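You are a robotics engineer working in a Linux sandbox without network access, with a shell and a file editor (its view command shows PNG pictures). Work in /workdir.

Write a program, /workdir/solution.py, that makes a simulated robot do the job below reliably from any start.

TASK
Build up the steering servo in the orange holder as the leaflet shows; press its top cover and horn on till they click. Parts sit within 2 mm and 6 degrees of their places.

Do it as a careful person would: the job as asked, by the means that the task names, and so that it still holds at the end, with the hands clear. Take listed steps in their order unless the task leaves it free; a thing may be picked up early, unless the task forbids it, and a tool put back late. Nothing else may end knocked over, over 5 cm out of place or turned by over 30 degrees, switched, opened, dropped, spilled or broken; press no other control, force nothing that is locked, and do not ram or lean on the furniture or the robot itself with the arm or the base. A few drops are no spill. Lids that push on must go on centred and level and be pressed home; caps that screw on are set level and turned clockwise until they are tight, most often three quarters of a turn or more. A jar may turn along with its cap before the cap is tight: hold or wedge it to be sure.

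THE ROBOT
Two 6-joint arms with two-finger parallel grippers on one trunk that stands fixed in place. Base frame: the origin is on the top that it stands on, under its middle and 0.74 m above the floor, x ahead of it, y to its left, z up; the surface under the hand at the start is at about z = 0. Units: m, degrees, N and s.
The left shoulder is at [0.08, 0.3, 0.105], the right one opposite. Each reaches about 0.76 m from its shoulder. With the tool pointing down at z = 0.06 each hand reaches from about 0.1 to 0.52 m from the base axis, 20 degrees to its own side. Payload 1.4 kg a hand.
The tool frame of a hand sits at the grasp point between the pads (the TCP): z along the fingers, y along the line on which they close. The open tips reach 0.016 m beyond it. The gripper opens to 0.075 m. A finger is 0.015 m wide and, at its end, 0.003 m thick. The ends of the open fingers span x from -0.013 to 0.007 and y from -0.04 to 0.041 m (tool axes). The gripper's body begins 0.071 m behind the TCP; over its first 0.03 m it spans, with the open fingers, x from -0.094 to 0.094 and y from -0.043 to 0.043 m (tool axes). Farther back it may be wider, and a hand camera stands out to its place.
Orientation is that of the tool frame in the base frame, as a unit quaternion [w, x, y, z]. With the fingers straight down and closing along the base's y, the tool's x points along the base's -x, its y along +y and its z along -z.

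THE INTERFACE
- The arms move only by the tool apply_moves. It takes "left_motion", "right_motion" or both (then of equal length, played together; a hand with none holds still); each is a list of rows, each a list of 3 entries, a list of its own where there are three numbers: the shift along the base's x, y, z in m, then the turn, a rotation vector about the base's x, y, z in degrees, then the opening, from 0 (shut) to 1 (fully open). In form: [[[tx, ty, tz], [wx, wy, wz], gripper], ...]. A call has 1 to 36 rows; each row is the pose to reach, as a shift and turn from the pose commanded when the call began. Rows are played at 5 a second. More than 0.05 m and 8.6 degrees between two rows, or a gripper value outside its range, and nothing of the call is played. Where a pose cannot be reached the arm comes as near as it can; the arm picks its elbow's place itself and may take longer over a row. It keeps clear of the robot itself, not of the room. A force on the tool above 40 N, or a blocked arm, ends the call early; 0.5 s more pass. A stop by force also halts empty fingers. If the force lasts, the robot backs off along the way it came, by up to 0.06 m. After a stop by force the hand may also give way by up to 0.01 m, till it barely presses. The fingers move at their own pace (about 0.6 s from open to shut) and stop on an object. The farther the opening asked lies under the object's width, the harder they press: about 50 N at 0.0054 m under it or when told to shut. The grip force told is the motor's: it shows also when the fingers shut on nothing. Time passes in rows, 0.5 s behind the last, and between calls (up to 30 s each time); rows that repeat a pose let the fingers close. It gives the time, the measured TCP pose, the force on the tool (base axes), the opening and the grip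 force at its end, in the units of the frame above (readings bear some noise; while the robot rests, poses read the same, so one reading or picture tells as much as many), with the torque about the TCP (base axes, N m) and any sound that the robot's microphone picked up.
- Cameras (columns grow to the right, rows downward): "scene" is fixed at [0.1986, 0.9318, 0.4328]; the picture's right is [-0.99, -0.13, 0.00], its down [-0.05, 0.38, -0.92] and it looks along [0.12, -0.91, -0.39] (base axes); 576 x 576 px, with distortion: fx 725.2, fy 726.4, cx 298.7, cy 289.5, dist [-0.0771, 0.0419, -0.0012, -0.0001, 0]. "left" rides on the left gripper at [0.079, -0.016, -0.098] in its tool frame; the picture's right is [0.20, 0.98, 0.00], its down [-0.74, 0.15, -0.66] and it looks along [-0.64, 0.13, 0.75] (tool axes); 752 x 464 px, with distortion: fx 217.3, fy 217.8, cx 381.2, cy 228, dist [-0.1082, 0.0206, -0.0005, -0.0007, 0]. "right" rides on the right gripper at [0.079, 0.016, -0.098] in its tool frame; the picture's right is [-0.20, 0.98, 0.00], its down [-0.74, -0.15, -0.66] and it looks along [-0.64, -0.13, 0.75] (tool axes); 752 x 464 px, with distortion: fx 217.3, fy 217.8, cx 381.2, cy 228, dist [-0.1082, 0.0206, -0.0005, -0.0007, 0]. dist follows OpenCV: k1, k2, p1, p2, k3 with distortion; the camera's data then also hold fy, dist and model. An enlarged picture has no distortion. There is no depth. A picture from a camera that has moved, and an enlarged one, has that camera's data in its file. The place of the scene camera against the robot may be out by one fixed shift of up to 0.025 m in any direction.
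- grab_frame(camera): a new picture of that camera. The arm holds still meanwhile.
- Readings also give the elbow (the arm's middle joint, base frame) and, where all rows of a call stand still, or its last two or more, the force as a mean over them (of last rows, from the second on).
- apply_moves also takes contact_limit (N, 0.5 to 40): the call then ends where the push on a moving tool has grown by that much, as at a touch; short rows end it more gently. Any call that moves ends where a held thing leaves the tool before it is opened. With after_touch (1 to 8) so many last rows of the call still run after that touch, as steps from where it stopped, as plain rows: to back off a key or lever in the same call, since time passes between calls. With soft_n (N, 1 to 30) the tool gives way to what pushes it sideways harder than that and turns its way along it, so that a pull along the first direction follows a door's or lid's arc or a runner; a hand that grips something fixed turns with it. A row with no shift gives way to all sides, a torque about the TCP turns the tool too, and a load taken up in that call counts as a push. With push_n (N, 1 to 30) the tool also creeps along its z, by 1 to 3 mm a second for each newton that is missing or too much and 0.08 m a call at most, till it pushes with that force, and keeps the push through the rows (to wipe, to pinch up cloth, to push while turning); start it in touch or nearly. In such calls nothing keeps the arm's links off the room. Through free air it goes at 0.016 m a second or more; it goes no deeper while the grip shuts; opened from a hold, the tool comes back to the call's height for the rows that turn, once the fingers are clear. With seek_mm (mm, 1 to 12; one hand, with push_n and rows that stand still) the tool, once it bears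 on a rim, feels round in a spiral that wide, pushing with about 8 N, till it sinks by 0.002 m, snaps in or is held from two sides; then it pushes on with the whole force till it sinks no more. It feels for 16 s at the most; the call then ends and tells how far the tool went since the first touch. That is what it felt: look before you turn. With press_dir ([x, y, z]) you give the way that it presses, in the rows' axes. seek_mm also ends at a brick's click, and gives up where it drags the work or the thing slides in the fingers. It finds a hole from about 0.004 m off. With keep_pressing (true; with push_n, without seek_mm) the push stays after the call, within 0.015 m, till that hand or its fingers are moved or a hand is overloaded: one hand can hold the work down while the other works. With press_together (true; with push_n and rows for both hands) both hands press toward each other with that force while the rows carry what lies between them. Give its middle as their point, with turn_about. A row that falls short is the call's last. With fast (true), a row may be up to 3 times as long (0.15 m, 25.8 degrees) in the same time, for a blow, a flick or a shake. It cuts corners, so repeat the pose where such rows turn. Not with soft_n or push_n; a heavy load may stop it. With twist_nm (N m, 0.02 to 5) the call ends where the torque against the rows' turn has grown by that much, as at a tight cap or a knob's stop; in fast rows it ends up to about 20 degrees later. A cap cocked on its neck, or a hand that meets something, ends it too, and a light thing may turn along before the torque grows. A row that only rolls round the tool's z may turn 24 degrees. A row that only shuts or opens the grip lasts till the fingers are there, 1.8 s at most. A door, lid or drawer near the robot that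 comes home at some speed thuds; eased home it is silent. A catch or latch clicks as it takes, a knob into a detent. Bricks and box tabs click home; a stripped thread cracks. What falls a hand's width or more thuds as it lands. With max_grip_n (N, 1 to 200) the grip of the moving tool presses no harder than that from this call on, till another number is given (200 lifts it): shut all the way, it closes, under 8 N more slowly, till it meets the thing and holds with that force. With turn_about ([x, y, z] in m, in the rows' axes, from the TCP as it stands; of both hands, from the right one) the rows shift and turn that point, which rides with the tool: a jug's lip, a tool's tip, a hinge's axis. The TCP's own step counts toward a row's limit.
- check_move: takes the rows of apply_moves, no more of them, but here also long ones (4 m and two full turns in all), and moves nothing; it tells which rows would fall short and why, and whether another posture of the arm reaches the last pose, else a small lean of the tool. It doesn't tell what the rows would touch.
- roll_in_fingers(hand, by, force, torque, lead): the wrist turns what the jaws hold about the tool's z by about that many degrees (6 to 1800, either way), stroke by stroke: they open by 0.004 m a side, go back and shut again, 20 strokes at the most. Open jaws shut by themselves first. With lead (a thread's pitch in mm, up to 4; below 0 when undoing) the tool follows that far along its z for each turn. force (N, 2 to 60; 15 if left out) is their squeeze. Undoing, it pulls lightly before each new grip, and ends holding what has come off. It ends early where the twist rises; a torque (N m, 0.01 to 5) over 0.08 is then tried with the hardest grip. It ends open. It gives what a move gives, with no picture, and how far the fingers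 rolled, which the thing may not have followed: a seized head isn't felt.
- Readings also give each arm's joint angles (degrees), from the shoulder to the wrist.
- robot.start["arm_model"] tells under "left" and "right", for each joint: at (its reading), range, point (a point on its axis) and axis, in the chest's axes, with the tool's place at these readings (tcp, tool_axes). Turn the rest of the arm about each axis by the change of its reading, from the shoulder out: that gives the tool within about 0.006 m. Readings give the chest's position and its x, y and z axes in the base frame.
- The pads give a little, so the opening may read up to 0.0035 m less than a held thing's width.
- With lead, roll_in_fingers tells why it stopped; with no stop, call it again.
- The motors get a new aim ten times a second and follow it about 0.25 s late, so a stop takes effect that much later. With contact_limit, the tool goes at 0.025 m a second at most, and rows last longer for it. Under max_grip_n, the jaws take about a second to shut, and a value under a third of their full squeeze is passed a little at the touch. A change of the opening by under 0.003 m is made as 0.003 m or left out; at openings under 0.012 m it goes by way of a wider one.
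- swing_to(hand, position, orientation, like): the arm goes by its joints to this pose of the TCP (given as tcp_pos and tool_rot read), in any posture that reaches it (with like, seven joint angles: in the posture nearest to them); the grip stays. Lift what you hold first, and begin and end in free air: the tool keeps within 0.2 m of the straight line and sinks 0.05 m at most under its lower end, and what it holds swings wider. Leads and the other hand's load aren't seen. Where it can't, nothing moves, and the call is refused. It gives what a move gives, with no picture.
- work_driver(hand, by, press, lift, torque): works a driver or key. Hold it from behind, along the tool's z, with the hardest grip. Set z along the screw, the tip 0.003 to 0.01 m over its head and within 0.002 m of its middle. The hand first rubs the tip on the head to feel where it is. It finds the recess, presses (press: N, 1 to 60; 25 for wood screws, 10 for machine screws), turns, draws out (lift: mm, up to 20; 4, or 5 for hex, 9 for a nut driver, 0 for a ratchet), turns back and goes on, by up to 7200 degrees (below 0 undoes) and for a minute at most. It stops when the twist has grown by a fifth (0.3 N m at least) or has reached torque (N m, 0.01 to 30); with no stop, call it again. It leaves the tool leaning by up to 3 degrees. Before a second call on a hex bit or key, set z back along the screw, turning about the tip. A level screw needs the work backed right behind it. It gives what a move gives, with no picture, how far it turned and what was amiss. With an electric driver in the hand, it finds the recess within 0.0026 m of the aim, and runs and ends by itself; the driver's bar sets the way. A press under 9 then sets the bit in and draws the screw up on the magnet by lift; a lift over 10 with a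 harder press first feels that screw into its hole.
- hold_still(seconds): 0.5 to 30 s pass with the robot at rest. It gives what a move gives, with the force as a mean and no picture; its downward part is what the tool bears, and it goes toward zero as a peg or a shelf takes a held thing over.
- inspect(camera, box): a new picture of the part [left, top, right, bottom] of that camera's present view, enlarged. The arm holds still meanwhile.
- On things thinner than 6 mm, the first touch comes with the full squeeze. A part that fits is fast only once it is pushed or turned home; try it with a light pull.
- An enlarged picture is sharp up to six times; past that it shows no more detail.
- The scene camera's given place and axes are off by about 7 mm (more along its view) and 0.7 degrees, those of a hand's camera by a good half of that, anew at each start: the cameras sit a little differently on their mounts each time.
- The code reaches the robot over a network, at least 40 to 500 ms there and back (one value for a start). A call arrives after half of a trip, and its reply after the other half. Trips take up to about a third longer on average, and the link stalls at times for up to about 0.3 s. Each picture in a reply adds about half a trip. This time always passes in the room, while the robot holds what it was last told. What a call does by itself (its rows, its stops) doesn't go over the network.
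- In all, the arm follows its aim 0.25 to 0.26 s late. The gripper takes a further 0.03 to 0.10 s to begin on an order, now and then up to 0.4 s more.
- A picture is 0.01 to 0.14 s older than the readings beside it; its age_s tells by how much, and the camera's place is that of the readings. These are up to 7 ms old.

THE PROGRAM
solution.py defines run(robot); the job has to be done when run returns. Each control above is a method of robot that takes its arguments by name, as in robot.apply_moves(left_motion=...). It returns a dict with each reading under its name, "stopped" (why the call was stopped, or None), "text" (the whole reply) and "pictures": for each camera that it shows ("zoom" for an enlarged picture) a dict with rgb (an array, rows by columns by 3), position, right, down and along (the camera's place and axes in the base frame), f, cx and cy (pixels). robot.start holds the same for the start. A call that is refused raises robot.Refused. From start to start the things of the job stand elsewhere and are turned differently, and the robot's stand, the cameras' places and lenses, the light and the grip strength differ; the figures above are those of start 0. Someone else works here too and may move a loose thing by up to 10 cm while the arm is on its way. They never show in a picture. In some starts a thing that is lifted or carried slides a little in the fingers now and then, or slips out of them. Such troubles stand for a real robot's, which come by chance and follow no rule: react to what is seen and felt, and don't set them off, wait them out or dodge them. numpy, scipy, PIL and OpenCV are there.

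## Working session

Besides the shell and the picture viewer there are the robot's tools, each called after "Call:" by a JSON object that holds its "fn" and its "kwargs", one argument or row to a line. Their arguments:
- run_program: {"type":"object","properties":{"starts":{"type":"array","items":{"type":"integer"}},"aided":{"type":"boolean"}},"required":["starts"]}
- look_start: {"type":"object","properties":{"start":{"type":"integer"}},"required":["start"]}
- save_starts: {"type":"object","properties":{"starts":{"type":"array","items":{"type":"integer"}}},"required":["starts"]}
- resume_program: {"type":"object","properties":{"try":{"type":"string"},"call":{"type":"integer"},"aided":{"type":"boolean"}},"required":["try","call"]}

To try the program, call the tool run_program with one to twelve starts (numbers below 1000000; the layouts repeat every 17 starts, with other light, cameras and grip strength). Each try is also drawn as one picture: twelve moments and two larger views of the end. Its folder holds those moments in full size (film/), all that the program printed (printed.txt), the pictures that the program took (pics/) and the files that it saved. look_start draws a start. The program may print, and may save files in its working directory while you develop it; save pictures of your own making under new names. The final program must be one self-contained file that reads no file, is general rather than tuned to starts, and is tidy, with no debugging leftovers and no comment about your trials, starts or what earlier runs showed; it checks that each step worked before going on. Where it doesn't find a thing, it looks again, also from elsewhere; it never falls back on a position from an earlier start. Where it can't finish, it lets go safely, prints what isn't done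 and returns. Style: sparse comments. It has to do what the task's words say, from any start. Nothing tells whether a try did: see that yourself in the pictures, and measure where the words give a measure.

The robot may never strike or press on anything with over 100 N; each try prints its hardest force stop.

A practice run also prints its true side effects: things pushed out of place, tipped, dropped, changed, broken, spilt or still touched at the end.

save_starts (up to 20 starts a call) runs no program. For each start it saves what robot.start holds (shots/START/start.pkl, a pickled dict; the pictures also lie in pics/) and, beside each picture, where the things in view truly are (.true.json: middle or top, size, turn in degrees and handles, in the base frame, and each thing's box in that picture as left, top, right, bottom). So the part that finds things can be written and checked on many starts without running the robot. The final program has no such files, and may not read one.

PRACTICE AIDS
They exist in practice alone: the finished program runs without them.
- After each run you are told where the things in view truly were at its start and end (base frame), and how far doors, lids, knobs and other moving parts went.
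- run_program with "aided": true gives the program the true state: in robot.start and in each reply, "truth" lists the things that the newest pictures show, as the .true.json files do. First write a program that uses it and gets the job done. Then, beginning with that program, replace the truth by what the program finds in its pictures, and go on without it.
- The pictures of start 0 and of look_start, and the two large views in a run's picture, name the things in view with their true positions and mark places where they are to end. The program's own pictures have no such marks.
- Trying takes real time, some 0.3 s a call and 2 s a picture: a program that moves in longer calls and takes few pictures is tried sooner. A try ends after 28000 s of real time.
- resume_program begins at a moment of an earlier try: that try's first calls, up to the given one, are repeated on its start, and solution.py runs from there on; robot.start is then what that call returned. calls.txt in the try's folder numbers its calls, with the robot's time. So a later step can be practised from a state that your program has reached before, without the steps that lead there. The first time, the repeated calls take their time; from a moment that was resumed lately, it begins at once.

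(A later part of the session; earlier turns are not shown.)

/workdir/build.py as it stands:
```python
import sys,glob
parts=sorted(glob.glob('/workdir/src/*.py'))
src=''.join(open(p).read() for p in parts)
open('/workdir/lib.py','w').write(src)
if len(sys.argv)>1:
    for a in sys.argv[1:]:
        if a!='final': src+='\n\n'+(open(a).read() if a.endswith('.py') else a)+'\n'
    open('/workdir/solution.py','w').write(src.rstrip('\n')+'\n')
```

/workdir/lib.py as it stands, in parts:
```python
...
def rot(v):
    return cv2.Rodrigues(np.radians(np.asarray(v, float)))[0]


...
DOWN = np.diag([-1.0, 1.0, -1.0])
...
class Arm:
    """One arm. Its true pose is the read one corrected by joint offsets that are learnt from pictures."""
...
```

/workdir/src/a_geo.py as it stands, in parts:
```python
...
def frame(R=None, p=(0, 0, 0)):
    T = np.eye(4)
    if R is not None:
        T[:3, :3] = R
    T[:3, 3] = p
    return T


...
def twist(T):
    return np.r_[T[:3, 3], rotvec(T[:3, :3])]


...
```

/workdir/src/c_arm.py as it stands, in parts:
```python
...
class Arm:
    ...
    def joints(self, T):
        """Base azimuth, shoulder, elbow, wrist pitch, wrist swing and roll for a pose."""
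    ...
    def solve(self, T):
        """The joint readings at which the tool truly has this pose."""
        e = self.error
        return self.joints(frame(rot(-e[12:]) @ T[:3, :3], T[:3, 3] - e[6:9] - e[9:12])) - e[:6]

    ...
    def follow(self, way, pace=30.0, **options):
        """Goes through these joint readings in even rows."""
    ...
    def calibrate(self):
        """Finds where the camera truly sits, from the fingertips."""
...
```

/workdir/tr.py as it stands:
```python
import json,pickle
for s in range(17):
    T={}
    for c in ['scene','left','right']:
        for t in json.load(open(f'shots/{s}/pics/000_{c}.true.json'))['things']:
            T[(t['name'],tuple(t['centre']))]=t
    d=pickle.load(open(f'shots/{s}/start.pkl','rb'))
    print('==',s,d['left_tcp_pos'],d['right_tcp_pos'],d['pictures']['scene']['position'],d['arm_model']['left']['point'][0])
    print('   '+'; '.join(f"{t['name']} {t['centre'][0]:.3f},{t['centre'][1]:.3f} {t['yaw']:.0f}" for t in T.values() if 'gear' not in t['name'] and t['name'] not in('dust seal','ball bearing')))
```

```bash
cd /workdir && python3 tr.py; cat shots/0/pics/000_scene.true.json | head -120; ls pics; cat solution.py; cat explib.py
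```

```text
== 0 [0.3976, 0.2973, 0.1105] [0.3062, -0.2977, 0.1259] [0.1986 0.9318 0.4328] [0.06, 0.3, -0.0409]
   servo case 0.268,-0.006 123; servo top cover 0.221,-0.107 56; servo horn 0.324,0.209 -69; peg block 0.406,0.302 -123; notebook 0.191,-0.438 -143; leaflet 0.562,0.001 -126
== 1 [0.3983, 0.297, 0.113] [0.3095, -0.2977, 0.1839] [0.3508 0.9767 0.3191] [0.06, 0.3, -0.0409]
   servo case 0.358,0.303 70; servo top cover 0.178,0.117 -44; servo horn 0.464,0.093 -31; peg block 0.492,0.250 -109; notebook 0.191,-0.438 -143; leaflet 0.496,-0.098 -132
== 2 [0.3964, 0.297, 0.114] [0.3977, -0.2972, 0.1209] [-0.3369  0.3455  0.6589] [0.06, 0.3, -0.0409]
   servo case 0.416,-0.355 -92; servo top cover 0.260,-0.313 149; servo horn 0.331,-0.232 -75; parts bin 0.605,0.315 -86; leaflet 0.579,-0.127 -81; peg block 0.181,0.024 -125; thumb nut 0.320,0.665 -90; notebook 0.595,-0.625 -98; thumb nut 0.270,0.665 -90; white body shell 0.605,0.671 90
== 3 [0.3976, 0.2971, 0.1237] [0.3049, -0.2978, 0.1269] [-0.2492  0.1734  0.7701] [0.06, 0.3, -0.0409]
   servo case 0.303,-0.019 35; servo top cover 0.180,0.179 107; servo horn 0.185,-0.043 -156; peg block 0.477,0.245 -130; notebook 0.191,-0.438 -143; leaflet 0.521,-0.047 -140
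== 4 [0.3951, 0.297, 0.1148] [0.3883, -0.2204, 0.1207] [0.4906 1.4242 1.1102] [0.06, 0.3, -0.0409]
   servo case 0.207,0.192 15; servo top cover 0.172,-0.079 51; servo horn 0.298,0.036 21; peg block 0.515,0.309 -144; notebook 0.226,-0.403 -143; leaflet 0.543,0.045 -126
== 5 [0.3975, 0.297, 0.1246] [0.3056, -0.3, 0.1262] [-0.6847 -0.1814  0.7788] [0.06, 0.3, -0.0409]
   servo case 0.271,0.162 -113; servo top cover 0.171,-0.094 84; servo horn 0.275,0.046 101; notebook 0.262,-0.368 -143; peg block 0.541,0.271 -132; leaflet 0.465,-0.055 -132
== 6 [0.2043, 0.6218, 0.1174] [0.3076, -0.297, 0.1242] [0.3954 0.7956 0.8839] [0.06, 0.3, -0.0409]
   servo case 0.129,-0.008 -47; servo top cover 0.418,0.073 28; servo horn 0.273,-0.001 103; notebook 0.262,-0.368 -143; leaflet 0.501,-0.047 -134
== 7 [0.3955, 0.2971, 0.1193] [0.3057, -0.2974, 0.1259] [-0.3247 -0.1958  0.6633] [0.06, 0.3, -0.0409]
   servo case 0.125,0.073 -23; servo top cover 0.285,0.264 10; servo horn 0.283,0.143 -164; peg block 0.475,0.355 -155; notebook 0.226,-0.403 -143; leaflet 0.500,0.014 -117
== 8 [0.3979, 0.2973, 0.1019] [0.3979, -0.2973, 0.1205] [-0.2811 -0.3915  0.6676] [0.06, 0.3, -0.0409]
   servo case 0.208,-0.164 -57; servo top cover 0.199,0.052 -50; servo horn 0.122,-0.047 -65; peg block 0.336,0.330 -116; leaflet 0.548,0.182 -95; notebook 0.595,-0.325 -98; parts bin 0.605,0.615 -86
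== 9 [0.1879, 0.6277, 0.1134] [0.3878, -0.2208, 0.1217] [0.516  0.801  0.8187] [0.06, 0.3, -0.0409]
   servo case 0.201,0.176 -179; servo top cover 0.254,-0.100 72; servo horn 0.350,0.073 66; notebook 0.262,-0.368 -143; leaflet 0.635,0.088 -132
== 10 [0.3961, 0.2968, 0.1134] [0.3886, -0.2202, 0.1204] [-0.1479 -0.0874  0.8169] [0.06, 0.3, -0.0409]
   servo case 0.241,0.071 -163; servo top cover 0.311,-0.068 -10; servo horn 0.139,0.055 -147; peg block 0.398,0.368 -155; notebook 0.262,-0.368 -143; leaflet 0.596,0.083 -115
== 11 [0.3967, 0.2969, 0.1186] [0.3056, -0.2972, 0.1259] [-0.3302  0.1041  0.7495] [0.06, 0.3, -0.0409]
   servo case 0.194,0.109 -138; servo top cover 0.226,0.024 118; servo horn 0.093,0.000 -55; peg block 0.448,0.246 -170; notebook 0.191,-0.438 -143; leaflet 0.516,-0.032 -134
== 12 [0.3973, 0.2965, 0.1075] [0.3091, -0.2974, 0.1809] [-0.1996 -0.1573  0.8379] [0.06, 0.3, -0.0409]
   servo case 0.170,0.169 114; servo top cover 0.209,-0.010 -173; servo horn 0.395,0.058 -177; peg block 0.458,0.224 -109; notebook 0.191,-0.438 -143; leaflet 0.501,-0.100 -132
== 13 [0.1883, 0.6279, 0.1177] [0.3067, -0.297, 0.1255] [-0.2988  0.2589  0.8864] [0.06, 0.3, -0.0409]
   servo case 0.176,0.180 -169; servo top cover 0.509,0.156 63; servo horn 0.199,-0.004 -51; notebook 0.262,-0.368 -143; leaflet 0.555,-0.034 -141
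== 14 [0.3962, 0.2968, 0.1206] [0.3895, -0.2206, 0.1268] [0.8522 1.115  0.4585] [0.06, 0.3, -0.0409]
   servo case 0.160,0.072 -50; servo top cover 0.115,-0.106 -124; servo horn 0.084,-0.009 39; peg block 0.330,0.273 -109; leaflet 0.527,-0.020 -149; notebook 0.191,-0.438 -143
== 15 [0.3985, 0.297, 0.1124] [0.3079, -0.2972, 0.1818] [-0.2971 -0.2389  0.6517] [0.06, 0.3, -0.0409]
   servo case 0.219,0.034 -107; servo top cover 0.171,0.088 34; servo horn 0.177,-0.143 24; peg block 0.443,0.273 -101; notebook 0.191,-0.438 -143; leaflet 0.495,-0.102 -133
== 16 [0.3984, 0.2967, 0.113] [0.3884, -0.2206, 0.1209] [-0.5038  0.0555  1.0514] [0.06, 0.3, -0.0409]
   servo case 0.203,0.141 75; servo top cover 0.153,-0.072 -144; servo horn 0.274,-0.250 157; peg block 0.383,0.204 -127; leaflet 0.472,-0.025 -143; notebook 0.120,-0.509 -143; parts bin 0.792,0.148 -131
{"time_s": 0.0, "things": [{"name": "servo case", "centre": [0.268, -0.006, 0.03], "size": [0.066, 0.032, 0.059], "yaw": 123.0, "tilt": 0, "foot_top_z": [0.0, 0.059], "box": [329, 266, 371, 315]}, {"name": "servo gear", "centre": [0.356, 0.273, 0.024], "size": [0.022, 0.022, 0.009], "yaw": -123.0, "tilt": 0, "foot_top_z": [0.02, 0.029], "box": [235, 381, 258, 397]}, {"name": "servo gear", "centre": [0.413, 0.36, 0.025], "size": [0.023, 0.023, 0.009], "yaw": -123.0, "tilt": 0, "foot_top_z": [0.02, 0.029], "box": [157, 422, 184, 440]}, {"name": "servo gear", "centre": [0.457, 0.331, 0.025], "size": [0.023, 0.023, 0.01], "yaw": -123.0, "tilt": 0, "foot_top_z": [0.02, 0.03], "box": [125, 402, 151, 421]}, {"name": "output gear", "centre": [0.385, 0.317, 0.034], "size": [0.022, 0.022, 0.027], "yaw": -123.0, "tilt": 0, "foot_top_z": [0.02, 0.047], "box": [199, 386, 222, 418]}, {"name": "ball bearing", "centre": [0.428, 0.288, 0.023],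 "size": [0.016, 0.016, 0.005], "yaw": -123.0, "tilt": 0, "foot_top_z": [0.02, 0.025], "box": [170, 385, 185, 397]}, {"name": "dust seal", "centre": [0.399, 0.245, 0.022], "size": [0.016, 0.016, 0.004], "yaw": -123.0, "tilt": 0, "foot_top_z": [0.02, 0.024], "box": [207, 369, 221, 378]}, {"name": "servo top cover", "centre": [0.221, -0.107, 0.015], "size": [0.084, 0.032, 0.029], "yaw": 56.0, "tilt": 0, "foot_top_z": [0.0, 0.029], "box": [364, 254, 407, 288]}, {"name": "servo horn", "centre": [0.324, 0.209, 0.006], "size": [0.028, 0.028, 0.011], "yaw": -69.0, "tilt": 0, "foot_top_z": [0.0, 0.011], "box": [274, 365, 299, 382]}, {"name": "peg block", "centre": [0.406, 0.302, 0.013], "size": [0.16, 0.1, 0.025], "yaw": -123.0, "tilt": 0, "foot_top_z": [0.0, 0.025], "box": [103, 366, 281, 471]}, {"name": "notebook", "centre": [0.191, -0.438, 0.007], "size": [0.155, 0.21, 0.013], "yaw": -143.0, "tilt": 0, "foot_top_z": [0.0, 0.013], "box": [347, 192, 431, 236]}, {"name": "leaflet", "centre": [0.562, 0.001, 0.133], "size": [0.42, 0.193, 0.265], "yaw": -126.0, "tilt": 0, "foot_top_z": [0.0, 0.265], "box": [-3, 93, 296, 371]}]}a.png
b.png
leaf0.png
leaf1.png
leaf2.png
scenes0.png
scenes1.png
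import numpy as np, pickle, cv2
from scipy.spatial.transform import Rotation as Ro
R0=np.diag([-1.,1,-1])
def ori(yaw,lean=0): return Ro.from_euler('ZY',[yaw,-lean],degrees=True).as_matrix()@R0
def q2R(q): return Ro.from_quat([q[1],q[2],q[3],q[0]]).as_matrix()
class A:
    def __init__(s,robot,h):
        s.robot=robot;s.h=h;s.r=robot.start;s.g=1;s.pic=robot.start['pictures'][h]
        p=s.pic;P,R=s.pose()
        s.cp=R.T@(p['position']-P);s.cR=R.T@np.array([p['right'],p['down'],p['along']]).T
    def pose(s): return np.array(s.r[s.h+'_tcp_pos']),q2R(s.r[s.h+'_tool_rot'])
    def go(s,p,R,g=None,**k):
        if g is not None: s.g=g
        P,Q=s.pose();d=np.array(p)-P;w=Ro.from_matrix(R@Q.T).as_rotvec(degrees=True)
        n=int(max(np.linalg.norm(d)/.03,np.linalg.norm(w)/7))+1
        rows=[[list(d*(i+1)/n),list(w*(i+1)/n),s.g] for i in range(n)]
        s.r=s.robot.apply_moves(**{s.h+'_motion':rows+rows[-1:]},**k)
        P,Q=s.pose()
        print(np.round(p,3),np.round((P-p)*1e3,1),np.round(Ro.from_matrix(R@Q.T).as_rotvec(degrees=True),1),s.r[s.h+'_joint angles'],s.r['stopped'])
    def zoom(s,X,z):
        P,R=s.pose();c=(R@s.cR).T@(X-P-R@s.cp);x=c[:2]/c[2];r2=x@x;k=s.pic['dist']
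        u=x*(1+k[0]*r2+k[1]*r2*r2)*s.pic['f']+[s.pic['cx'],s.pic['cy']]
        w,h=376/z,230/z
        u=np.clip(u,[w,h],[751-w,463-h])
        return s.robot.inspect(camera=s.h,box=[int(u[0]-w),int(u[1]-h),int(u[0]+w),int(u[1]+h)])
def run(robot):
    a=A(robot,'left');L=[];rng=np.random.default_rng(0)
    H=np.array([.313,.088,.01])
    a.go(H+[0,0,.11],ori(-120),.3);a.go(H+[0,0,.05],ori(-120))
    def mv(d,n,hold,tag,pic=False,**k):
        rows=[[list(np.array(d)*(i+1)/n/1e3),[0,0,0],.3] for i in range(n)]
        a.r=robot.apply_moves(left_motion=rows+rows[-1:]*hold,**k)
        z=a.zoom(H+[0,-.005,0],2.2)['pictures']['zoom'] if pic else None
        L.append((tag,np.array(d,float),{k:v for k,v in a.r.items() if k!='pictures'},z))
    for i in range(10):
        d=rng.normal(0,1.2,3);mv(d,1,1,'v',True);mv(-d,1,1,'v',True)
    for tag,n,hold,k in(('1+0',1,0,{}),('1+3',1,3,{}),('6+0',6,0,{}),('6+3',6,3,{}),('cl',3,1,dict(contact_limit=10))):
        for i in range(3):
            for s in(-1,1):
                for j in range(4): mv([0,0,3*s],n,hold,tag,**k)
    for tag,st in(('tiny',.1),('tiny3',.3)):
        for s in(-1,1):
            for i in range(10): mv([st*s,0,0],1,0,tag)
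    a.go([.3,.1,.1],ori(-120));a.go([.22,.15,.1],ori(-120),0);a.go([.22,.15,.03],ori(-120),0)
    for i in range(28):
        a.r=robot.apply_moves(left_motion=[[[0,0,-.001],[0,0,0],0]]*3);print(i,a.r['left_tcp_pos'],a.r['left_mean force'],a.r['stopped'])
        if a.r['left_mean force'][2]>22: break
    a.go([.22,.15,.03],ori(-120),0);a.go([.22,.15,.03],ori(-120),0)
    a.r=robot.apply_moves(left_motion=[[[0,0,-.002*i],[0,0,0],0] for i in range(1,14)],contact_limit=3);print(a.r['text'].split('right_tcp')[0],a.r['stopped'])
    a.r=robot.apply_moves(left_motion=[[[0,0,0],[0,0,0],0]]*6,push_n=8);print(a.r['text'].split('right_tcp')[0])
    a.r=robot.apply_moves(left_motion=[[[0,0,.01],[0,0,0],0]]*3);print(a.r['left_tcp_pos'])
    pickle.dump(L,open('exp4.pkl','wb'))
import numpy as np, pickle, cv2
from scipy.spatial.transform import Rotation as Ro
R0=np.diag([-1.,1,-1])
def ori(yaw,lean=0): return Ro.from_euler('ZY',[yaw,-lean],degrees=True).as_matrix()@R0
def q2R(q): return Ro.from_quat([q[1],q[2],q[3],q[0]]).as_matrix()
class A:
    def __init__(s,robot,h):
        s.robot=robot;s.h=h;s.r=robot.start;s.g=1;s.pic=robot.start['pictures'][h]
        p=s.pic;P,R=s.pose()
        s.cp=R.T@(p['position']-P);s.cR=R.T@np.array([p['right'],p['down'],p['along']]).T
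    def pose(s): return np.array(s.r[s.h+'_tcp_pos']),q2R(s.r[s.h+'_tool_rot'])
    def go(s,p,R,g=None,**k):
        if g is not None: s.g=g
        P,Q=s.pose();d=np.array(p)-P;w=Ro.from_matrix(R@Q.T).as_rotvec(degrees=True)
        n=int(max(np.linalg.norm(d)/.03,np.linalg.norm(w)/7))+1
        rows=[[list(d*(i+1)/n),list(w*(i+1)/n),s.g] for i in range(n)]
        s.r=s.robot.apply_moves(**{s.h+'_motion':rows+rows[-1:]},**k)
        P,Q=s.pose()
        print(np.round(p,3),np.round((P-p)*1e3,1),np.round(Ro.from_matrix(R@Q.T).as_rotvec(degrees=True),1),s.r[s.h+'_joint angles'],s.r['stopped'])
    def zoom(s,X,z):
        P,R=s.pose();c=(R@s.cR).T@(X-P-R@s.cp);x=c[:2]/c[2];r2=x@x;k=s.pic['dist']
        u=x*(1+k[0]*r2+k[1]*r2*r2)*s.pic['f']+[s.pic['cx'],s.pic['cy']]
        w,h=376/z,230/z
        u=np.clip(u,[w,h],[751-w,463-h])
        return s.robot.inspect(camera=s.h,box=[int(u[0]-w),int(u[1]-h),int(u[0]+w),int(u[1]+h)])
```

View /workdir/start0/pics/000_scene.png

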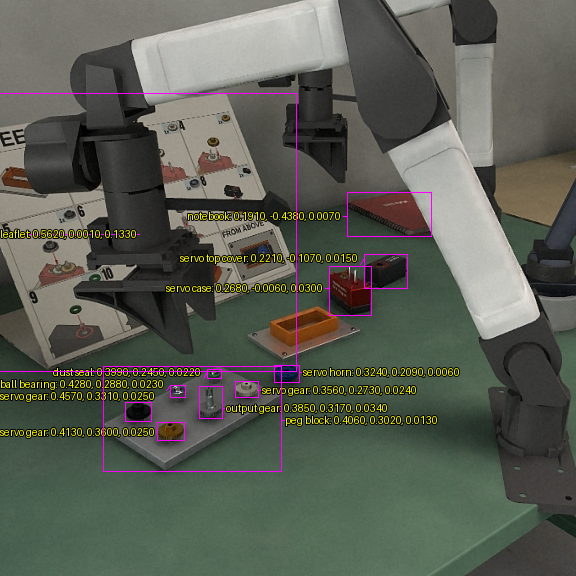

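View /workdir/start0/pics/000_left.png

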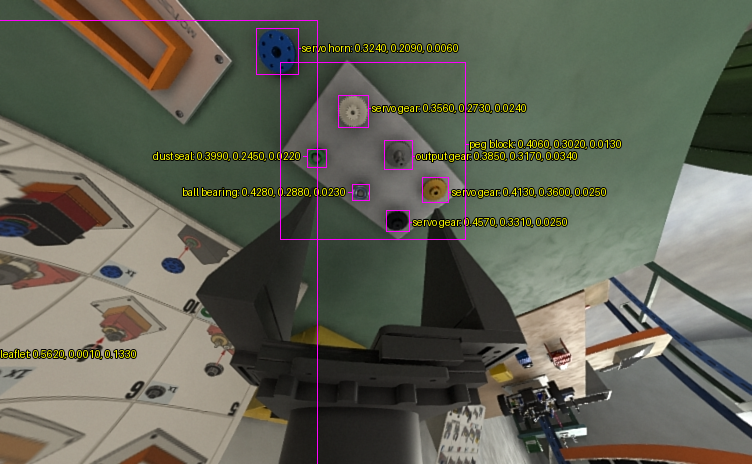

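```bash
cd /workdir && mkdir -p x && cat > x/collect.py <<'EOF'
import pickle
def hand(p, yaw, lean=0):
    return frame(rot([0, 0, yaw]) @ rot([0, -lean, 0]) @ DOWN, p)
def run(robot):
    L=[]
    arms=[Arm(robot,s) for s in('left','right')]
    def perch(a,az): return hand(np.r_[a.base+200*np.array([np.cos(np.radians(az)),np.sin(np.radians(az))]),170],az,8)
    for a in arms:
        a.follow([a.solve(perch(a,a.joints(a.read)[0]))]);print(a.side,twist(inv(a.aim)@a.read).round(1),a.reply['stopped'])
    for a,s in zip(arms,(1,-1)):
        for az in (25,-10,-45,-80):
            a.follow([a.solve(perch(a,az*s))]);print(a.side,az,twist(inv(a.aim)@a.read).round(1),a.reply['stopped'])
            if not a.calibrated:
                a.calibrate();print(a.calibrated,a.mount[:3,3].round(1))
            pic=robot.grab_frame(camera=a.side)['pictures'][a.side]
            L.append(dict(side=a.side,az=az*s,read=a.read,mount=a.mount,pic=pic,gap=a.gap))
        a.follow([a.solve(perch(a,25*s))])
    L.append(dict(side='scene',pic=robot.grab_frame(camera='scene')['pictures']['scene']))
    pickle.dump(L,open('survey.pkl','wb'))
EOF
python3 build.py x/collect.py
```

```text
(no output)
```

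Call:
{"fn": "run_program", "kwargs": {
  "starts": [0,1,2,3,4,5,6,7,8]
}}

```text
start 0: the program ran to its end; ended at 30 s after 23 calls; force stops 0; side effects: none; picture: runs/009_start0/film.png
truly, at the start (base frame, m): servo case middle [0.268, -0.006, 0.03], turned 123.0 degrees; servo gear middle [0.356, 0.273, 0.024], turned -123.0 degrees; servo gear middle [0.413, 0.36, 0.025], turned -123.0 degrees; servo gear middle [0.457, 0.331, 0.025], turned -123.0 degrees; output gear middle [0.385, 0.317, 0.034], turned -123.0 degrees; ball bearing middle [0.428, 0.288, 0.023], turned -123.0 degrees; dust seal middle [0.399, 0.245, 0.022], turned -123.0 degrees; servo top cover middle [0.221, -0.107, 0.015], turned 56.0 degrees; servo horn middle [0.324, 0.209, 0.006], turned -69.0 degrees; peg block middle [0.406, 0.302, 0.013], turned -123.0 degrees; notebook middle [0.191, -0.438, 0.007], turned -143.0 degrees; leaflet middle [0.562, 0.001, 0.133], turned -126.0 degrees
truly, at the end (base frame, m): servo case middle [0.268, -0.006, 0.03], turned 123.0 degrees; servo gear middle [0.356, 0.273, 0.024], turned -123.0 degrees; servo gear middle [0.413, 0.36, 0.025], turned -123.0 degrees; servo gear middle [0.457, 0.331, 0.025], turned -123.0 degrees; output gear middle [0.385, 0.317, 0.034], turned -123.0 degrees; ball bearing middle [0.428, 0.288, 0.023], turned -123.0 degrees; dust seal middle [0.399, 0.245, 0.022], turned -123.0 degrees; servo top cover middle [0.221, -0.107, 0.015], turned 56.0 degrees; servo horn middle [0.324, 0.209, 0.006], turned -69.0 degrees; notebook middle [0.191, -0.438, 0.007], turned -143.0 degrees; peg block middle [0.406, 0.302, 0.013], turned -123.0 degrees
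left [ 0.  -0.2 -1.3  0.1  0.3 -0.1] None
right [ 0.  -1.3  0.7 -0.1 -0.1  0.1] None
left 25 [ 0.2 -0.3 -1.3  0.  -0.1  0.2] None
True [ 80.4 -13.1 -98. ]
left -10 [ 1.3  0.4  0.3  0.1  0.3 -0.2] None
left -45 [-0.3 -0.6 -0.3  0.   0.  -0.2] None
left -80 [-0.5  0.1  1.1  0.2  0.2 -0.2] None
right 25 [-0.  -1.7  0.3  0.2 -0.1  0.1] None
True [ 79.1  15.5 -98.6]
right -10 [ 0.8 -0.1  0.9 -0.1  0.3  0. ] None
right -45 [ 0.4 -1.3 -0.2 -0.2  0.1  0.2] None
right -80 [ 0.6 -0.3 -0.5  0.  -0.1  0.2] None

start 1: the program ran to its end; ended at 29 s after 23 calls; force stops 0; side effects: none; picture: runs/009_start1/film.png
truly, at the start (base frame, m): servo case middle [0.358, 0.303, 0.03], turned 70.0 degrees; servo gear middle [0.451, 0.209, 0.024], turned -109.0 degrees; servo gear middle [0.485, 0.307, 0.025], turned -109.0 degrees; servo gear middle [0.534, 0.29, 0.025], turned -109.0 degrees; output gear middle [0.468, 0.258, 0.034], turned -109.0 degrees; ball bearing middle [0.517, 0.241, 0.023], turned -109.0 degrees; dust seal middle [0.5, 0.192, 0.022], turned -109.0 degrees; servo top cover middle [0.178, 0.117, 0.015], turned -44.0 degrees; servo horn middle [0.464, 0.093, 0.006], turned -31.0 degrees; peg block middle [0.492, 0.25, 0.013], turned -109.0 degrees; notebook middle [0.191, -0.438, 0.007], turned -143.0 degrees; leaflet middle [0.496, -0.098, 0.133], turned -132.0 degrees
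truly, at the end (base frame, m): servo case middle [0.358, 0.303, 0.03], turned 70.0 degrees; servo gear middle [0.451, 0.209, 0.024], turned -109.0 degrees; servo gear middle [0.485, 0.307, 0.025], turned -109.0 degrees; servo gear middle [0.534, 0.29, 0.025], turned -109.0 degrees; output gear middle [0.468, 0.258, 0.034], turned -109.0 degrees; ball bearing middle [0.517, 0.241, 0.023], turned -109.0 degrees; dust seal middle [0.5, 0.192, 0.022], turned -109.0 degrees; servo top cover middle [0.178, 0.117, 0.015], turned -44.0 degrees; servo horn middle [0.464, 0.093, 0.006], turned -31.0 degrees; notebook middle [0.191, -0.438, 0.007], turned -143.0 degrees; peg block middle [0.492, 0.25, 0.013], turned -109.0 degrees; leaflet middle [0.496, -0.098, 0.133], turned -132.0 degrees
left [-0.2 -0.6  0.8 -0.   0.3  0. ] None
right [ 0.5 -0.7  0.1 -0.1 -0.  -0.2] None
left 25 [-0.4 -0.1 -0.  -0.  -0.2  0.3] None
True [  81.6  -18.3 -100.8]
left -10 [-0.4 -0.7  1.4 -0.2  0.1 -0.1] None
left -45 [-1.3  1.1 -0.4  0.  -0.3 -0.2] None
left -80 [-1.1  0.5 -0.5 -0.3 -0.2 -0.3] None
right 25 [-0.4 -0.3  1.   0.2 -0.  -0.2] None
True [ 84.9  15.  -97.7]
right -10 [0.2 0.3 1.5 0.  0.2 0.6] None
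right -45 [-1.   0.6  1.9 -0.1 -0.   0.4] None
right -80 [-2.8 -0.1 -2.2 -0.  -0.5  0.2] None

start 2: the program ran to its end; ended at 34 s after 25 calls; force stops 0; side effects: none; picture: runs/009_start2/film.png
truly, at the start (base frame, m): servo case middle [0.416, -0.355, 0.03], turned -92.0 degrees; servo gear middle [0.13, -0.004, 0.024], turned -125.0 degrees; servo gear middle [0.19, 0.081, 0.025], turned -125.0 degrees; servo gear middle [0.233, 0.051, 0.025], turned -125.0 degrees; output gear middle [0.16, 0.039, 0.034], turned -125.0 degrees; ball bearing middle [0.202, 0.008, 0.023], turned -125.0 degrees; dust seal middle [0.172, -0.034, 0.022], turned -125.0 degrees; servo top cover middle [0.26, -0.313, 0.015], turned 149.0 degrees; servo horn middle [0.331, -0.232, 0.006], turned -75.0 degrees; parts bin middle [0.605, 0.315, 0.063], turned -86.0 degrees; leaflet middle [0.579, -0.127, 0.133], turned -81.0 degrees; peg block middle [0.181, 0.024, 0.013], turned -125.0 degrees; thumb nut middle [0.32, 0.665, 0.006], turned -90.0 degrees; notebook middle [0.595, -0.625, 0.007], turned -98.0 degrees; thumb nut middle [0.27, 0.665, 0.006], turned -90.0 degrees; white body shell middle [0.605, 0.671, 0.043], turned 90.0 degrees
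truly, at the end (base frame, m): servo case middle [0.416, -0.355, 0.03], turned -92.0 degrees; servo gear middle [0.13, -0.004, 0.024], turned -125.0 degrees; servo gear middle [0.19, 0.081, 0.025], turned -125.0 degrees; servo gear middle [0.233, 0.051, 0.025], turned -125.0 degrees; output gear middle [0.16, 0.039, 0.034], turned -125.0 degrees; ball bearing middle [0.202, 0.008, 0.023], turned -125.0 degrees; dust seal middle [0.172, -0.034, 0.022], turned -125.0 degrees; servo top cover middle [0.26, -0.313, 0.015], turned 149.0 degrees; servo horn middle [0.331, -0.232, 0.006], turned -75.0 degrees; parts bin middle [0.605, 0.315, 0.063], turned -86.0 degrees; peg block middle [0.181, 0.024, 0.013], turned -125.0 degrees; leaflet middle [0.579, -0.127, 0.133], turned -81.0 degrees
left [-1.9 -1.   0.2 -0.1  0.2  0.1] None
right [ 1.1 -0.5 -0.8  0.1  0.2  0. ] None
left 25 [ 0.2  0.4  0.9 -0.1 -0.  -0. ] None
True [  86.7  -15.3 -105.2]
left -10 [-0.9  0.9 -0.1 -0.   0.1  0. ] None
left -45 [-0.6  0.5 -0.   0.1 -0.1  0. ] None
left -80 [ 0.6  0.7 -0.2  0.1  0.1 -0. ] None
right 25 [ 1.8  0.5 -0.3 -0.  -0.1  0. ] None
False [ 79.7  17.1 -97.9]
right -10 [ 0.6  0.5  0.7  0.  -0.1 -0.1] None
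False [ 79.7  17.1 -97.9]
right -45 [-0.6 -0.7 -0.2 -0.1 -0.2  0.1] None
True [  82.2   14.  -100.6]
right -80 [-0.5 -2.  -1.5 -0.1 -0.3  0. ] None

start 3: the program ran to its end; ended at 34 s after 23 calls; force stops 0; side effects: none; picture: runs/009_start3/film.png
truly, at the start (base frame, m): servo case middle [0.303, -0.019, 0.03], turned 35.0 degrees; servo gear middle [0.424, 0.221, 0.024], turned -130.0 degrees; servo gear middle [0.49, 0.301, 0.025], turned -130.0 degrees; servo gear middle [0.531, 0.268, 0.025], turned -130.0 degrees; output gear middle [0.457, 0.261, 0.034], turned -130.0 degrees; ball bearing middle [0.497, 0.228, 0.023], turned -130.0 degrees; dust seal middle [0.464, 0.188, 0.022], turned -130.0 degrees; servo top cover middle [0.18, 0.179, 0.015], turned 107.0 degrees; servo horn middle [0.185, -0.043, 0.006], turned -156.0 degrees; peg block middle [0.477, 0.245, 0.013], turned -130.0 degrees; notebook middle [0.191, -0.438, 0.007], turned -143.0 degrees; leaflet middle [0.521, -0.047, 0.133], turned -140.0 degrees
truly, at the end (base frame, m): servo case middle [0.303, -0.019, 0.03], turned 35.0 degrees; servo gear middle [0.424, 0.221, 0.024], turned -130.0 degrees; servo gear middle [0.49, 0.301, 0.025], turned -130.0 degrees; servo gear middle [0.531, 0.268, 0.025], turned -130.0 degrees; output gear middle [0.457, 0.261, 0.034], turned -130.0 degrees; ball bearing middle [0.497, 0.228, 0.023], turned -130.0 degrees; dust seal middle [0.464, 0.188, 0.022], turned -130.0 degrees; servo top cover middle [0.18, 0.179, 0.015], turned 107.0 degrees; servo horn middle [0.185, -0.043, 0.006], turned -156.0 degrees; notebook middle [0.191, -0.438, 0.007], turned -143.0 degrees; peg block middle [0.477, 0.245, 0.013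], turned -130.0 degrees
left [-1.5 -0.2  0.5  0.2  0.4 -0.1] None
right [-2.5  0.4 -0.2  0.  -0.1 -0.3] None
left 25 [ 0.5 -0.5 -0.4 -0.2  0.1  0.2] None
True [ 81.5 -17.6 -98.1]
left -10 [ 1.6 -2.5  0.2  0.   0.3 -0.2] None
left -45 [-0.1 -0.3  2.1 -0.1  0.2 -0.1] None
left -80 [-0.3  0.2 -1.2  0.   0.  -0.3] None
right 25 [-1.5 -0.9  1.2  0.2 -0.3 -0. ] None
True [ 75.2  17.1 -95.9]
right -10 [ 0.6  1.2  0.5 -0.2 -0.3 -0.2] None
right -45 [ 0.7 -1.2  0.3 -0.3  0.  -0.4] None
right -80 [ 1.  -0.7 -1.  -0.2  0.   0.1] None

start 4: the program ran to its end; ended at 30 s after 23 calls; force stops 0; side effects: none; picture: runs/009_start4/film.png
truly, at the start (base frame, m): servo case middle [0.207, 0.192, 0.03], turned 15.0 degrees; servo gear middle [0.458, 0.299, 0.024], turned -144.0 degrees; servo gear middle [0.542, 0.36, 0.025], turned -144.0 degrees; servo gear middle [0.573, 0.318, 0.025], turned -144.0 degrees; output gear middle [0.5, 0.33, 0.034], turned -144.0 degrees; ball bearing middle [0.531, 0.288, 0.023], turned -144.0 degrees; dust seal middle [0.489, 0.257, 0.022], turned -144.0 degrees; servo top cover middle [0.172, -0.079, 0.015], turned 51.0 degrees; servo horn middle [0.298, 0.036, 0.006], turned 21.0 degrees; peg block middle [0.515, 0.309, 0.013], turned -144.0 degrees; notebook middle [0.226, -0.403, 0.007], turned -143.0 degrees; leaflet middle [0.543, 0.045, 0.133], turned -126.0 degrees
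truly, at the end (base frame, m): servo case middle [0.207, 0.192, 0.03], turned 15.0 degrees; servo gear middle [0.458, 0.299, 0.024], turned -144.0 degrees; servo gear middle [0.542, 0.36, 0.025], turned -144.0 degrees; servo gear middle [0.573, 0.318, 0.025], turned -144.0 degrees; output gear middle [0.5, 0.33, 0.034], turned -144.0 degrees; ball bearing middle [0.531, 0.288, 0.023], turned -144.0 degrees; dust seal middle [0.489, 0.257, 0.022], turned -144.0 degrees; servo top cover middle [0.172, -0.079, 0.015], turned 51.0 degrees; servo horn middle [0.298, 0.036, 0.006], turned 21.0 degrees; notebook middle [0.226, -0.403, 0.007], turned -143.0 degrees; peg block middle [0.515, 0.309, 0.013], turned -144.0 degrees
left [-3.2  2.1 -1.4  0.1 -0.4  0.1] None
right [-0.3 -0.7  2.1 -0.1  0.1 -0. ] None
left 25 [-1.2 -0.6 -0.5 -0.2 -0.3  0. ] None
True [ 81.6 -16.4 -88.2]
left -10 [ 0.7 -0.8  0.1  0.3 -0.3  0.2] None
left -45 [ 2.1 -1.6  0.8 -0.1 -0.1  0.1] None
left -80 [ 2.7  0.4  0.1  0.1  0.1 -0. ] None
right 25 [-1.9 -1.  -2.7  0.2 -0.  -0.2] None
True [ 79.6  17.2 -93.8]
right -10 [-1.4  2.2 -1.2 -0.1 -0.2  0. ] None
right -45 [-1.2 -0.9 -0.8 -0.1 -0.2  0.2] None
right -80 [ 0.3 -1.   1.1 -0.1 -0.   0. ] None

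start 5: the program ran to its end; ended at 30 s after 29 calls; force stops 0; side effects: none; picture: runs/009_start5/film.png
truly, at the start (base frame, m): servo case middle [0.271, 0.162, 0.03], turned -113.0 degrees; servo gear middle [0.487, 0.25, 0.024], turned -132.0 degrees; servo gear middle [0.557, 0.327, 0.025], turned -132.0 degrees; servo gear middle [0.595, 0.292, 0.025], turned -132.0 degrees; output gear middle [0.522, 0.289, 0.034], turned -132.0 degrees; ball bearing middle [0.56, 0.254, 0.023], turned -132.0 degrees; dust seal middle [0.525, 0.215, 0.022], turned -132.0 degrees; servo top cover middle [0.171, -0.094, 0.015], turned 84.0 degrees; servo horn middle [0.275, 0.046, 0.006], turned 101.0 degrees; notebook middle [0.262, -0.368, 0.007], turned -143.0 degrees; peg block middle [0.541, 0.271, 0.013], turned -132.0 degrees; leaflet middle [0.465, -0.055, 0.133], turned -132.0 degrees
truly, at the end (base frame, m): servo case middle [0.271, 0.162, 0.03], turned -113.0 degrees; servo gear middle [0.487, 0.25, 0.024], turned -132.0 degrees; servo gear middle [0.557, 0.327, 0.025], turned -132.0 degrees; servo gear middle [0.595, 0.292, 0.025], turned -132.0 degrees; output gear middle [0.522, 0.289, 0.034], turned -132.0 degrees; ball bearing middle [0.56, 0.254, 0.023], turned -132.0 degrees; dust seal middle [0.525, 0.215, 0.022], turned -132.0 degrees; servo top cover middle [0.171, -0.094, 0.015], turned 84.0 degrees; servo horn middle [0.275, 0.046, 0.006], turned 101.0 degrees; notebook middle [0.262, -0.368, 0.007], turned -143.0 degrees; peg block middle [0.541, 0.271, 0.013], turned -132.0 degrees; leaflet middle [0.463, -0.053, 0.133], turned -133.0 degrees
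left [-0.1 -0.3 -0.4 -0.   0.3 -0.1] None
right [-1.2 -0.1 -0.5  0.1 -0.   0.1] None
left 25 [ 1.6  0.   0.3 -0.1  0.1  0.2] None
False [ 78.2 -16.6 -97.9]
left -10 [-0.1 -0.7 -0.1 -0.   0.1  0. ] None
False [ 78.2 -16.6 -97.9]
left -45 [ 1.1 -1.  -0.4  0.   0.  -0.2] None
False [ 78.2 -16.6 -97.9]
left -80 [ 0.7  0.5 -1.   0.1 -0.2 -0.1] None
False [ 78.2 -16.6 -97.9]
right 25 [-1.4 -0.3  0.9  0.2 -0.1 -0. ] None
False [ 77.8  16.5 -98. ]
right -10 [ 1.5 -0.4  1.8 -0.1 -0.1  0.1] None
False [ 77.8  16.5 -98. ]
right -45 [ 1.6  0.1  0.5  0.  -0.1  0.2] None
False [ 77.8  16.5 -98. ]
right -80 [ 0.9 -1.2 -1.4  0.   0.1  0. ] None
True [ 79.1  14.2 -98.8]

start 6: the program ran to its end; ended at 29 s after 23 calls; force stops 0; side effects: none; picture: runs/009_start6/film.png
truly, at the start (base frame, m): servo case middle [0.129, -0.008, 0.03], turned -47.0 degrees; servo gear middle [0.523, 0.288, 0.024], turned -99.0 degrees; servo gear middle [0.539, 0.391, 0.025], turned -99.0 degrees; servo gear middle [0.591, 0.383, 0.025], turned -99.0 degrees; output gear middle [0.531, 0.34, 0.034], turned -99.0 degrees; ball bearing middle [0.583, 0.332, 0.023], turned -99.0 degrees; dust seal middle [0.575, 0.28, 0.022], turned -99.0 degrees; servo top cover middle [0.418, 0.073, 0.015], turned 28.0 degrees; servo horn middle [0.273, -0.001, 0.006], turned 103.0 degrees; notebook middle [0.262, -0.368, 0.007], turned -143.0 degrees; leaflet middle [0.501, -0.047, 0.133], turned -134.0 degrees
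truly, at the end (base frame, m): servo case middle [0.129, -0.008, 0.03], turned -47.0 degrees; servo gear middle [0.523, 0.288, 0.024], turned -99.0 degrees; servo gear middle [0.539, 0.391, 0.025], turned -99.0 degrees; servo gear middle [0.591, 0.383, 0.025], turned -99.0 degrees; output gear middle [0.531, 0.34, 0.034], turned -99.0 degrees; ball bearing middle [0.583, 0.332, 0.023], turned -99.0 degrees; dust seal middle [0.575, 0.28, 0.022], turned -99.0 degrees; servo top cover middle [0.418, 0.073, 0.015], turned 28.0 degrees; servo horn middle [0.273, -0.001, 0.006], turned 103.0 degrees; notebook middle [0.262, -0.368, 0.007], turned -143.0 degrees; peg block middle [0.557, 0.336, 0.013], turned -99.0 degrees; leaflet middle [0.501, -0.047, 0.133], turned -134.0 degrees
left [-2.4  0.5 -0.8  0.   0.1  0.2] None
right [-0.5  0.6  0.5 -0.1 -0.   0. ] None
left 25 [-0.1 -0.3 -0.4  0.   0.   0.1] None
True [  77.8  -17.  -101.1]
left -10 [ 0.   0.9 -0.8  0.1  0.  -0.3] None
left -45 [-0.3  0.8 -0.1 -0.1  0.2 -0.2] None
left -80 [ 0.3  0.  -0.7  0.2 -0.1 -0.1] None
right 25 [ 0.1 -0.1 -0.1  0.   0.1 -0.2] None
True [ 71.8  16.7 -91.7]
right -10 [-0.3  1.1 -1.5 -0.2  0.   0.5] None
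right -45 [-2.5 -0.6 -1.5 -0.   0.   0.4] None
right -80 [-1.2 -0.9  0.9 -0.1  0.1  0.3] None

start 7: the program ran to its end; ended at 32 s after 26 calls; force stops 0; side effects: none; picture: runs/009_start7/film.png
truly, at the start (base frame, m): servo case middle [0.125, 0.073, 0.03], turned -23.0 degrees; servo gear middle [0.417, 0.356, 0.024], turned -155.0 degrees; servo gear middle [0.511, 0.4, 0.025], turned -155.0 degrees; servo gear middle [0.534, 0.353, 0.025], turned -155.0 degrees; output gear middle [0.464, 0.378, 0.034], turned -155.0 degrees; ball bearing middle [0.486, 0.331, 0.023], turned -155.0 degrees; dust seal middle [0.439, 0.309, 0.022], turned -155.0 degrees; servo top cover middle [0.285, 0.264, 0.015], turned 10.0 degrees; servo horn middle [0.283, 0.143, 0.006], turned -164.0 degrees; peg block middle [0.475, 0.355, 0.013], turned -155.0 degrees; notebook middle [0.226, -0.403, 0.007], turned -143.0 degrees; leaflet middle [0.5, 0.014, 0.133], turned -117.0 degrees
truly, at the end (base frame, m): servo case middle [0.125, 0.073, 0.03], turned -23.0 degrees; servo gear middle [0.417, 0.356, 0.024], turned -155.0 degrees; servo gear middle [0.511, 0.4, 0.025], turned -155.0 degrees; servo gear middle [0.534, 0.353, 0.025], turned -155.0 degrees; output gear middle [0.464, 0.378, 0.034], turned -155.0 degrees; ball bearing middle [0.486, 0.331, 0.023], turned -155.0 degrees; dust seal middle [0.439, 0.309, 0.022], turned -155.0 degrees; servo top cover middle [0.285, 0.264, 0.015], turned 10.0 degrees; servo horn middle [0.283, 0.143, 0.006], turned -164.0 degrees; notebook middle [0.226, -0.403, 0.007], turned -143.0 degrees; peg block middle [0.475, 0.355, 0.013], turned -155.0 degrees
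left [-1.4  1.  -0.   0.1 -0.3  0.1] None
right [-0.3  0.3  0.6  0.  -0.   0.1] None
left 25 [ 0.1 -0.2  0.2 -0.4 -0.2  0. ] None
False [ 78.8 -16.9 -97.6]
left -10 [-0.  -1.2  0.9  0.4  0.1 -0.3] None
False [ 78.8 -16.9 -97.6]
left -45 [0.3 0.7 0.8 0.2 0.1 0.3] None
False [ 78.8 -16.9 -97.6]
left -80 [ 0.7 -0.5 -0.5  0.  -0.1 -0.2] None
False [ 78.8 -16.9 -97.6]
right 25 [ 1.3  0.2 -0.3  0.2 -0.  -0. ] None
True [  84.4   15.2 -103.1]
right -10 [-0.2 -1.4 -1.1 -0.   0.2 -0. ] None
right -45 [-0.7  0.5  0.7 -0.   0.3 -0.2] None
right -80 [ 0.4  0.8 -0.5  0.  -0.1  0.2] None

start 8: the program ran to its end; ended at 29 s after 23 calls; force stops 0; side effects: none; picture: runs/009_start8/film.png
truly, at the start (base frame, m): servo case middle [0.208, -0.164, 0.03], turned -57.0 degrees; servo gear middle [0.29, 0.295, 0.024], turned -116.0 degrees; servo gear middle [0.335, 0.389, 0.025], turned -116.0 degrees; servo gear middle [0.382, 0.366, 0.025], turned -116.0 degrees; output gear middle [0.312, 0.342, 0.034], turned -116.0 degrees; ball bearing middle [0.359, 0.319, 0.023], turned -116.0 degrees; dust seal middle [0.336, 0.272, 0.022], turned -116.0 degrees; servo top cover middle [0.199, 0.052, 0.015], turned -50.0 degrees; servo horn middle [0.122, -0.047, 0.006], turned -65.0 degrees; peg block middle [0.336, 0.33, 0.013], turned -116.0 degrees; leaflet middle [0.548, 0.182, 0.133], turned -95.0 degrees; notebook middle [0.595, -0.325, 0.007], turned -98.0 degrees; parts bin middle [0.605, 0.615, 0.063], turned -86.0 degrees
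truly, at the end (base frame, m): servo case middle [0.208, -0.164, 0.03], turned -57.0 degrees; servo gear middle [0.29, 0.295, 0.024], turned -116.0 degrees; servo gear middle [0.335, 0.389, 0.025], turned -116.0 degrees; servo gear middle [0.382, 0.366, 0.025], turned -116.0 degrees; output gear middle [0.312, 0.342, 0.034], turned -116.0 degrees; ball bearing middle [0.359, 0.319, 0.023], turned -116.0 degrees; dust seal middle [0.336, 0.272, 0.022], turned -116.0 degrees; servo top cover middle [0.199, 0.052, 0.015], turned -50.0 degrees; servo horn middle [0.122, -0.047, 0.006], turned -65.0 degrees; peg block middle [0.336, 0.33, 0.013], turned -116.0 degrees; leaflet middle [0.548, 0.182, 0.133], turned -95.0 degrees; notebook middle [0.595, -0.325, 0.007], turned -98.0 degrees
left [ 0.7 -0.3  0.8 -0.   0.4  0. ] None
right [-1.8  0.5  0.7 -0.1  0.3  0.2] None
left 25 [ 1.3 -0.8 -0.3 -0.1 -0.1  0.6] None
True [  82.4  -18.8 -104. ]
left -10 [ 0.5  0.   0.3 -0.   0.1 -0.6] None
left -45 [-1.2 -0.1 -0.4 -0.1 -0.2 -0.6] None
left -80 [-2.1  2.1 -0.   0.  -0.1 -0.2] None
right 25 [-0.2  0.3 -0.4  0.2 -0.1  0.1] None
True [  83.7   16.2 -100.4]
right -10 [ 0.4 -0.7  1.4 -0.1  0.2  0.2] None
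right -45 [ 0.1  1.  -0.7 -0.   0.   0.2] None
right -80 [-0.3  0.7  0.8  0.1 -0.2 -0. ] None
```

View /workdir/runs/009_start5/film.png

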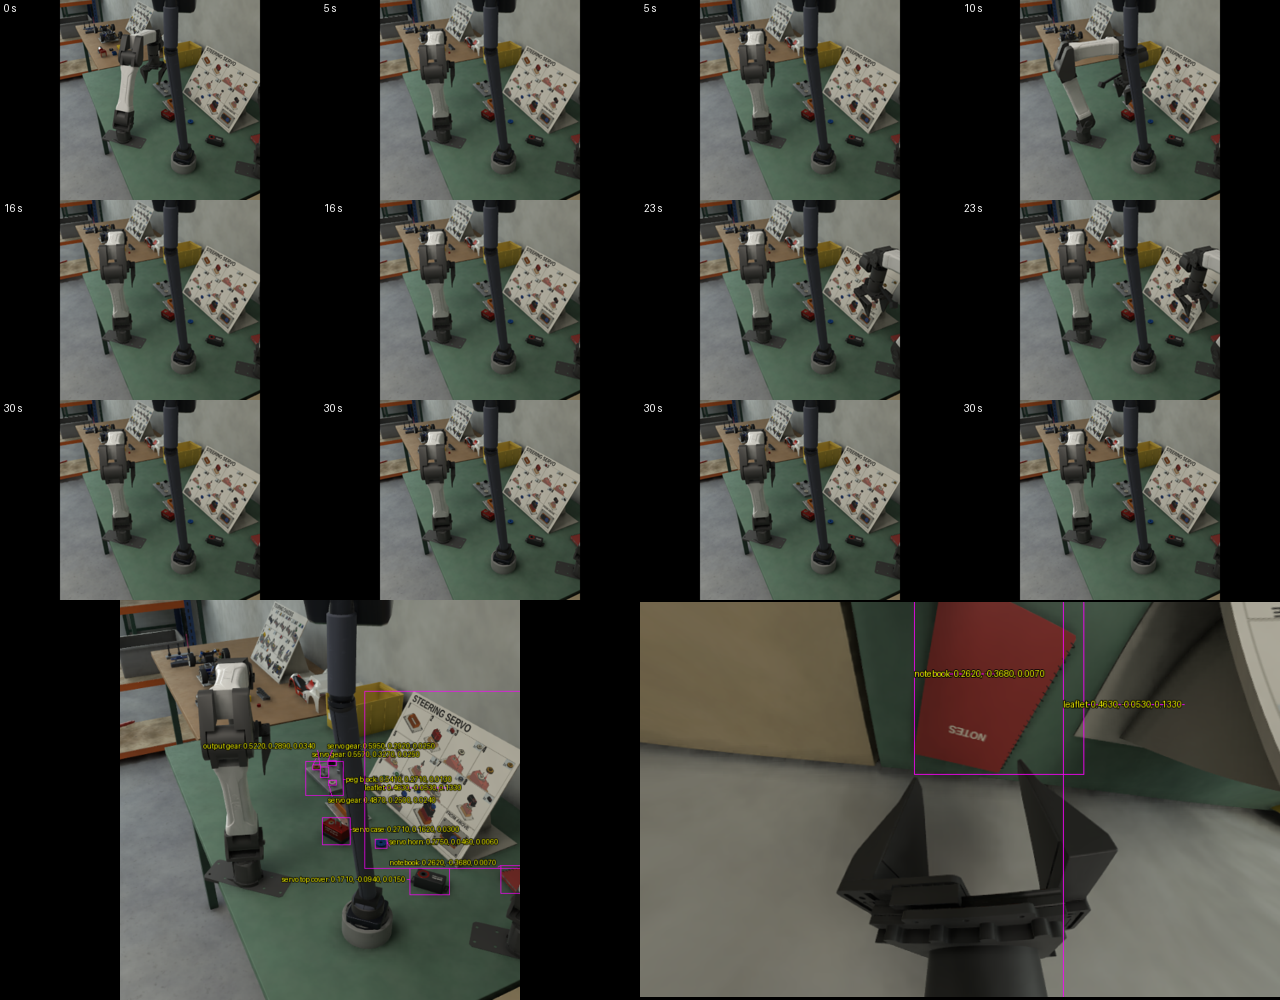

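```bash
cd /workdir && ls runs/009_start5 runs/009_start5/pics runs/009_start5/film; cat runs/009_start5/calls.txt | head -40; cat runs/009_start5/pics/003_zoom.json 2>/dev/null | head -30
```

```text
runs/009_start5:
calls.txt
film
film.png
pics
printed.txt
solution.py
survey.pkl

runs/009_start5/film:
00_0s.png
01_5s.png
02_5s.png
03_10s.png
04_16s.png
05_16s.png
06_23s.png
07_23s.png
08_30s.png
09_30s.png
10_30s.png
11_30s.png

runs/009_start5/pics:
000_left.json
000_left.png
000_right.json
000_right.png
000_scene.json
000_scene.png
005_zoom.json
005_zoom.png
006_left.json
006_left.png
008_zoom.json
008_zoom.png
009_left.json
009_left.png
011_zoom.json
011_zoom.png
012_left.json
012_left.png
015_zoom.json
015_zoom.png
016_left.json
016_left.png
020_zoom.json
020_zoom.png
021_right.json
021_right.png
023_zoom.json
023_zoom.png
024_right.json
024_right.png
027_zoom.json
027_zoom.png
028_right.json
028_right.png
030_zoom.json
030_zoom.png
031_right.json
031_right.png
034_scene.json
034_scene.png
1 2.0 s apply_moves
2 3.4 s apply_moves
3 5.0 s apply_moves
4 5.1 s inspect
5 5.3 s grab_frame
6 7.4 s apply_moves
7 7.5 s inspect
8 7.7 s grab_frame
9 9.7 s apply_moves
10 9.8 s inspect
11 10.0 s grab_frame
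12 12.1 s apply_moves
13 12.2 s inspect
14 12.4 s grab_frame
15 16.5 s apply_moves
16 18.2 s apply_moves
17 18.2 s inspect
18 18.5 s grab_frame
19 20.5 s apply_moves
20 20.6 s inspect
21 20.8 s grab_frame
22 22.9 s apply_moves
23 22.9 s inspect
24 23.2 s grab_frame
25 25.2 s apply_moves
26 25.3 s inspect
27 25.5 s grab_frame
28 29.6 s apply_moves
29 29.9 s grab_frame
```

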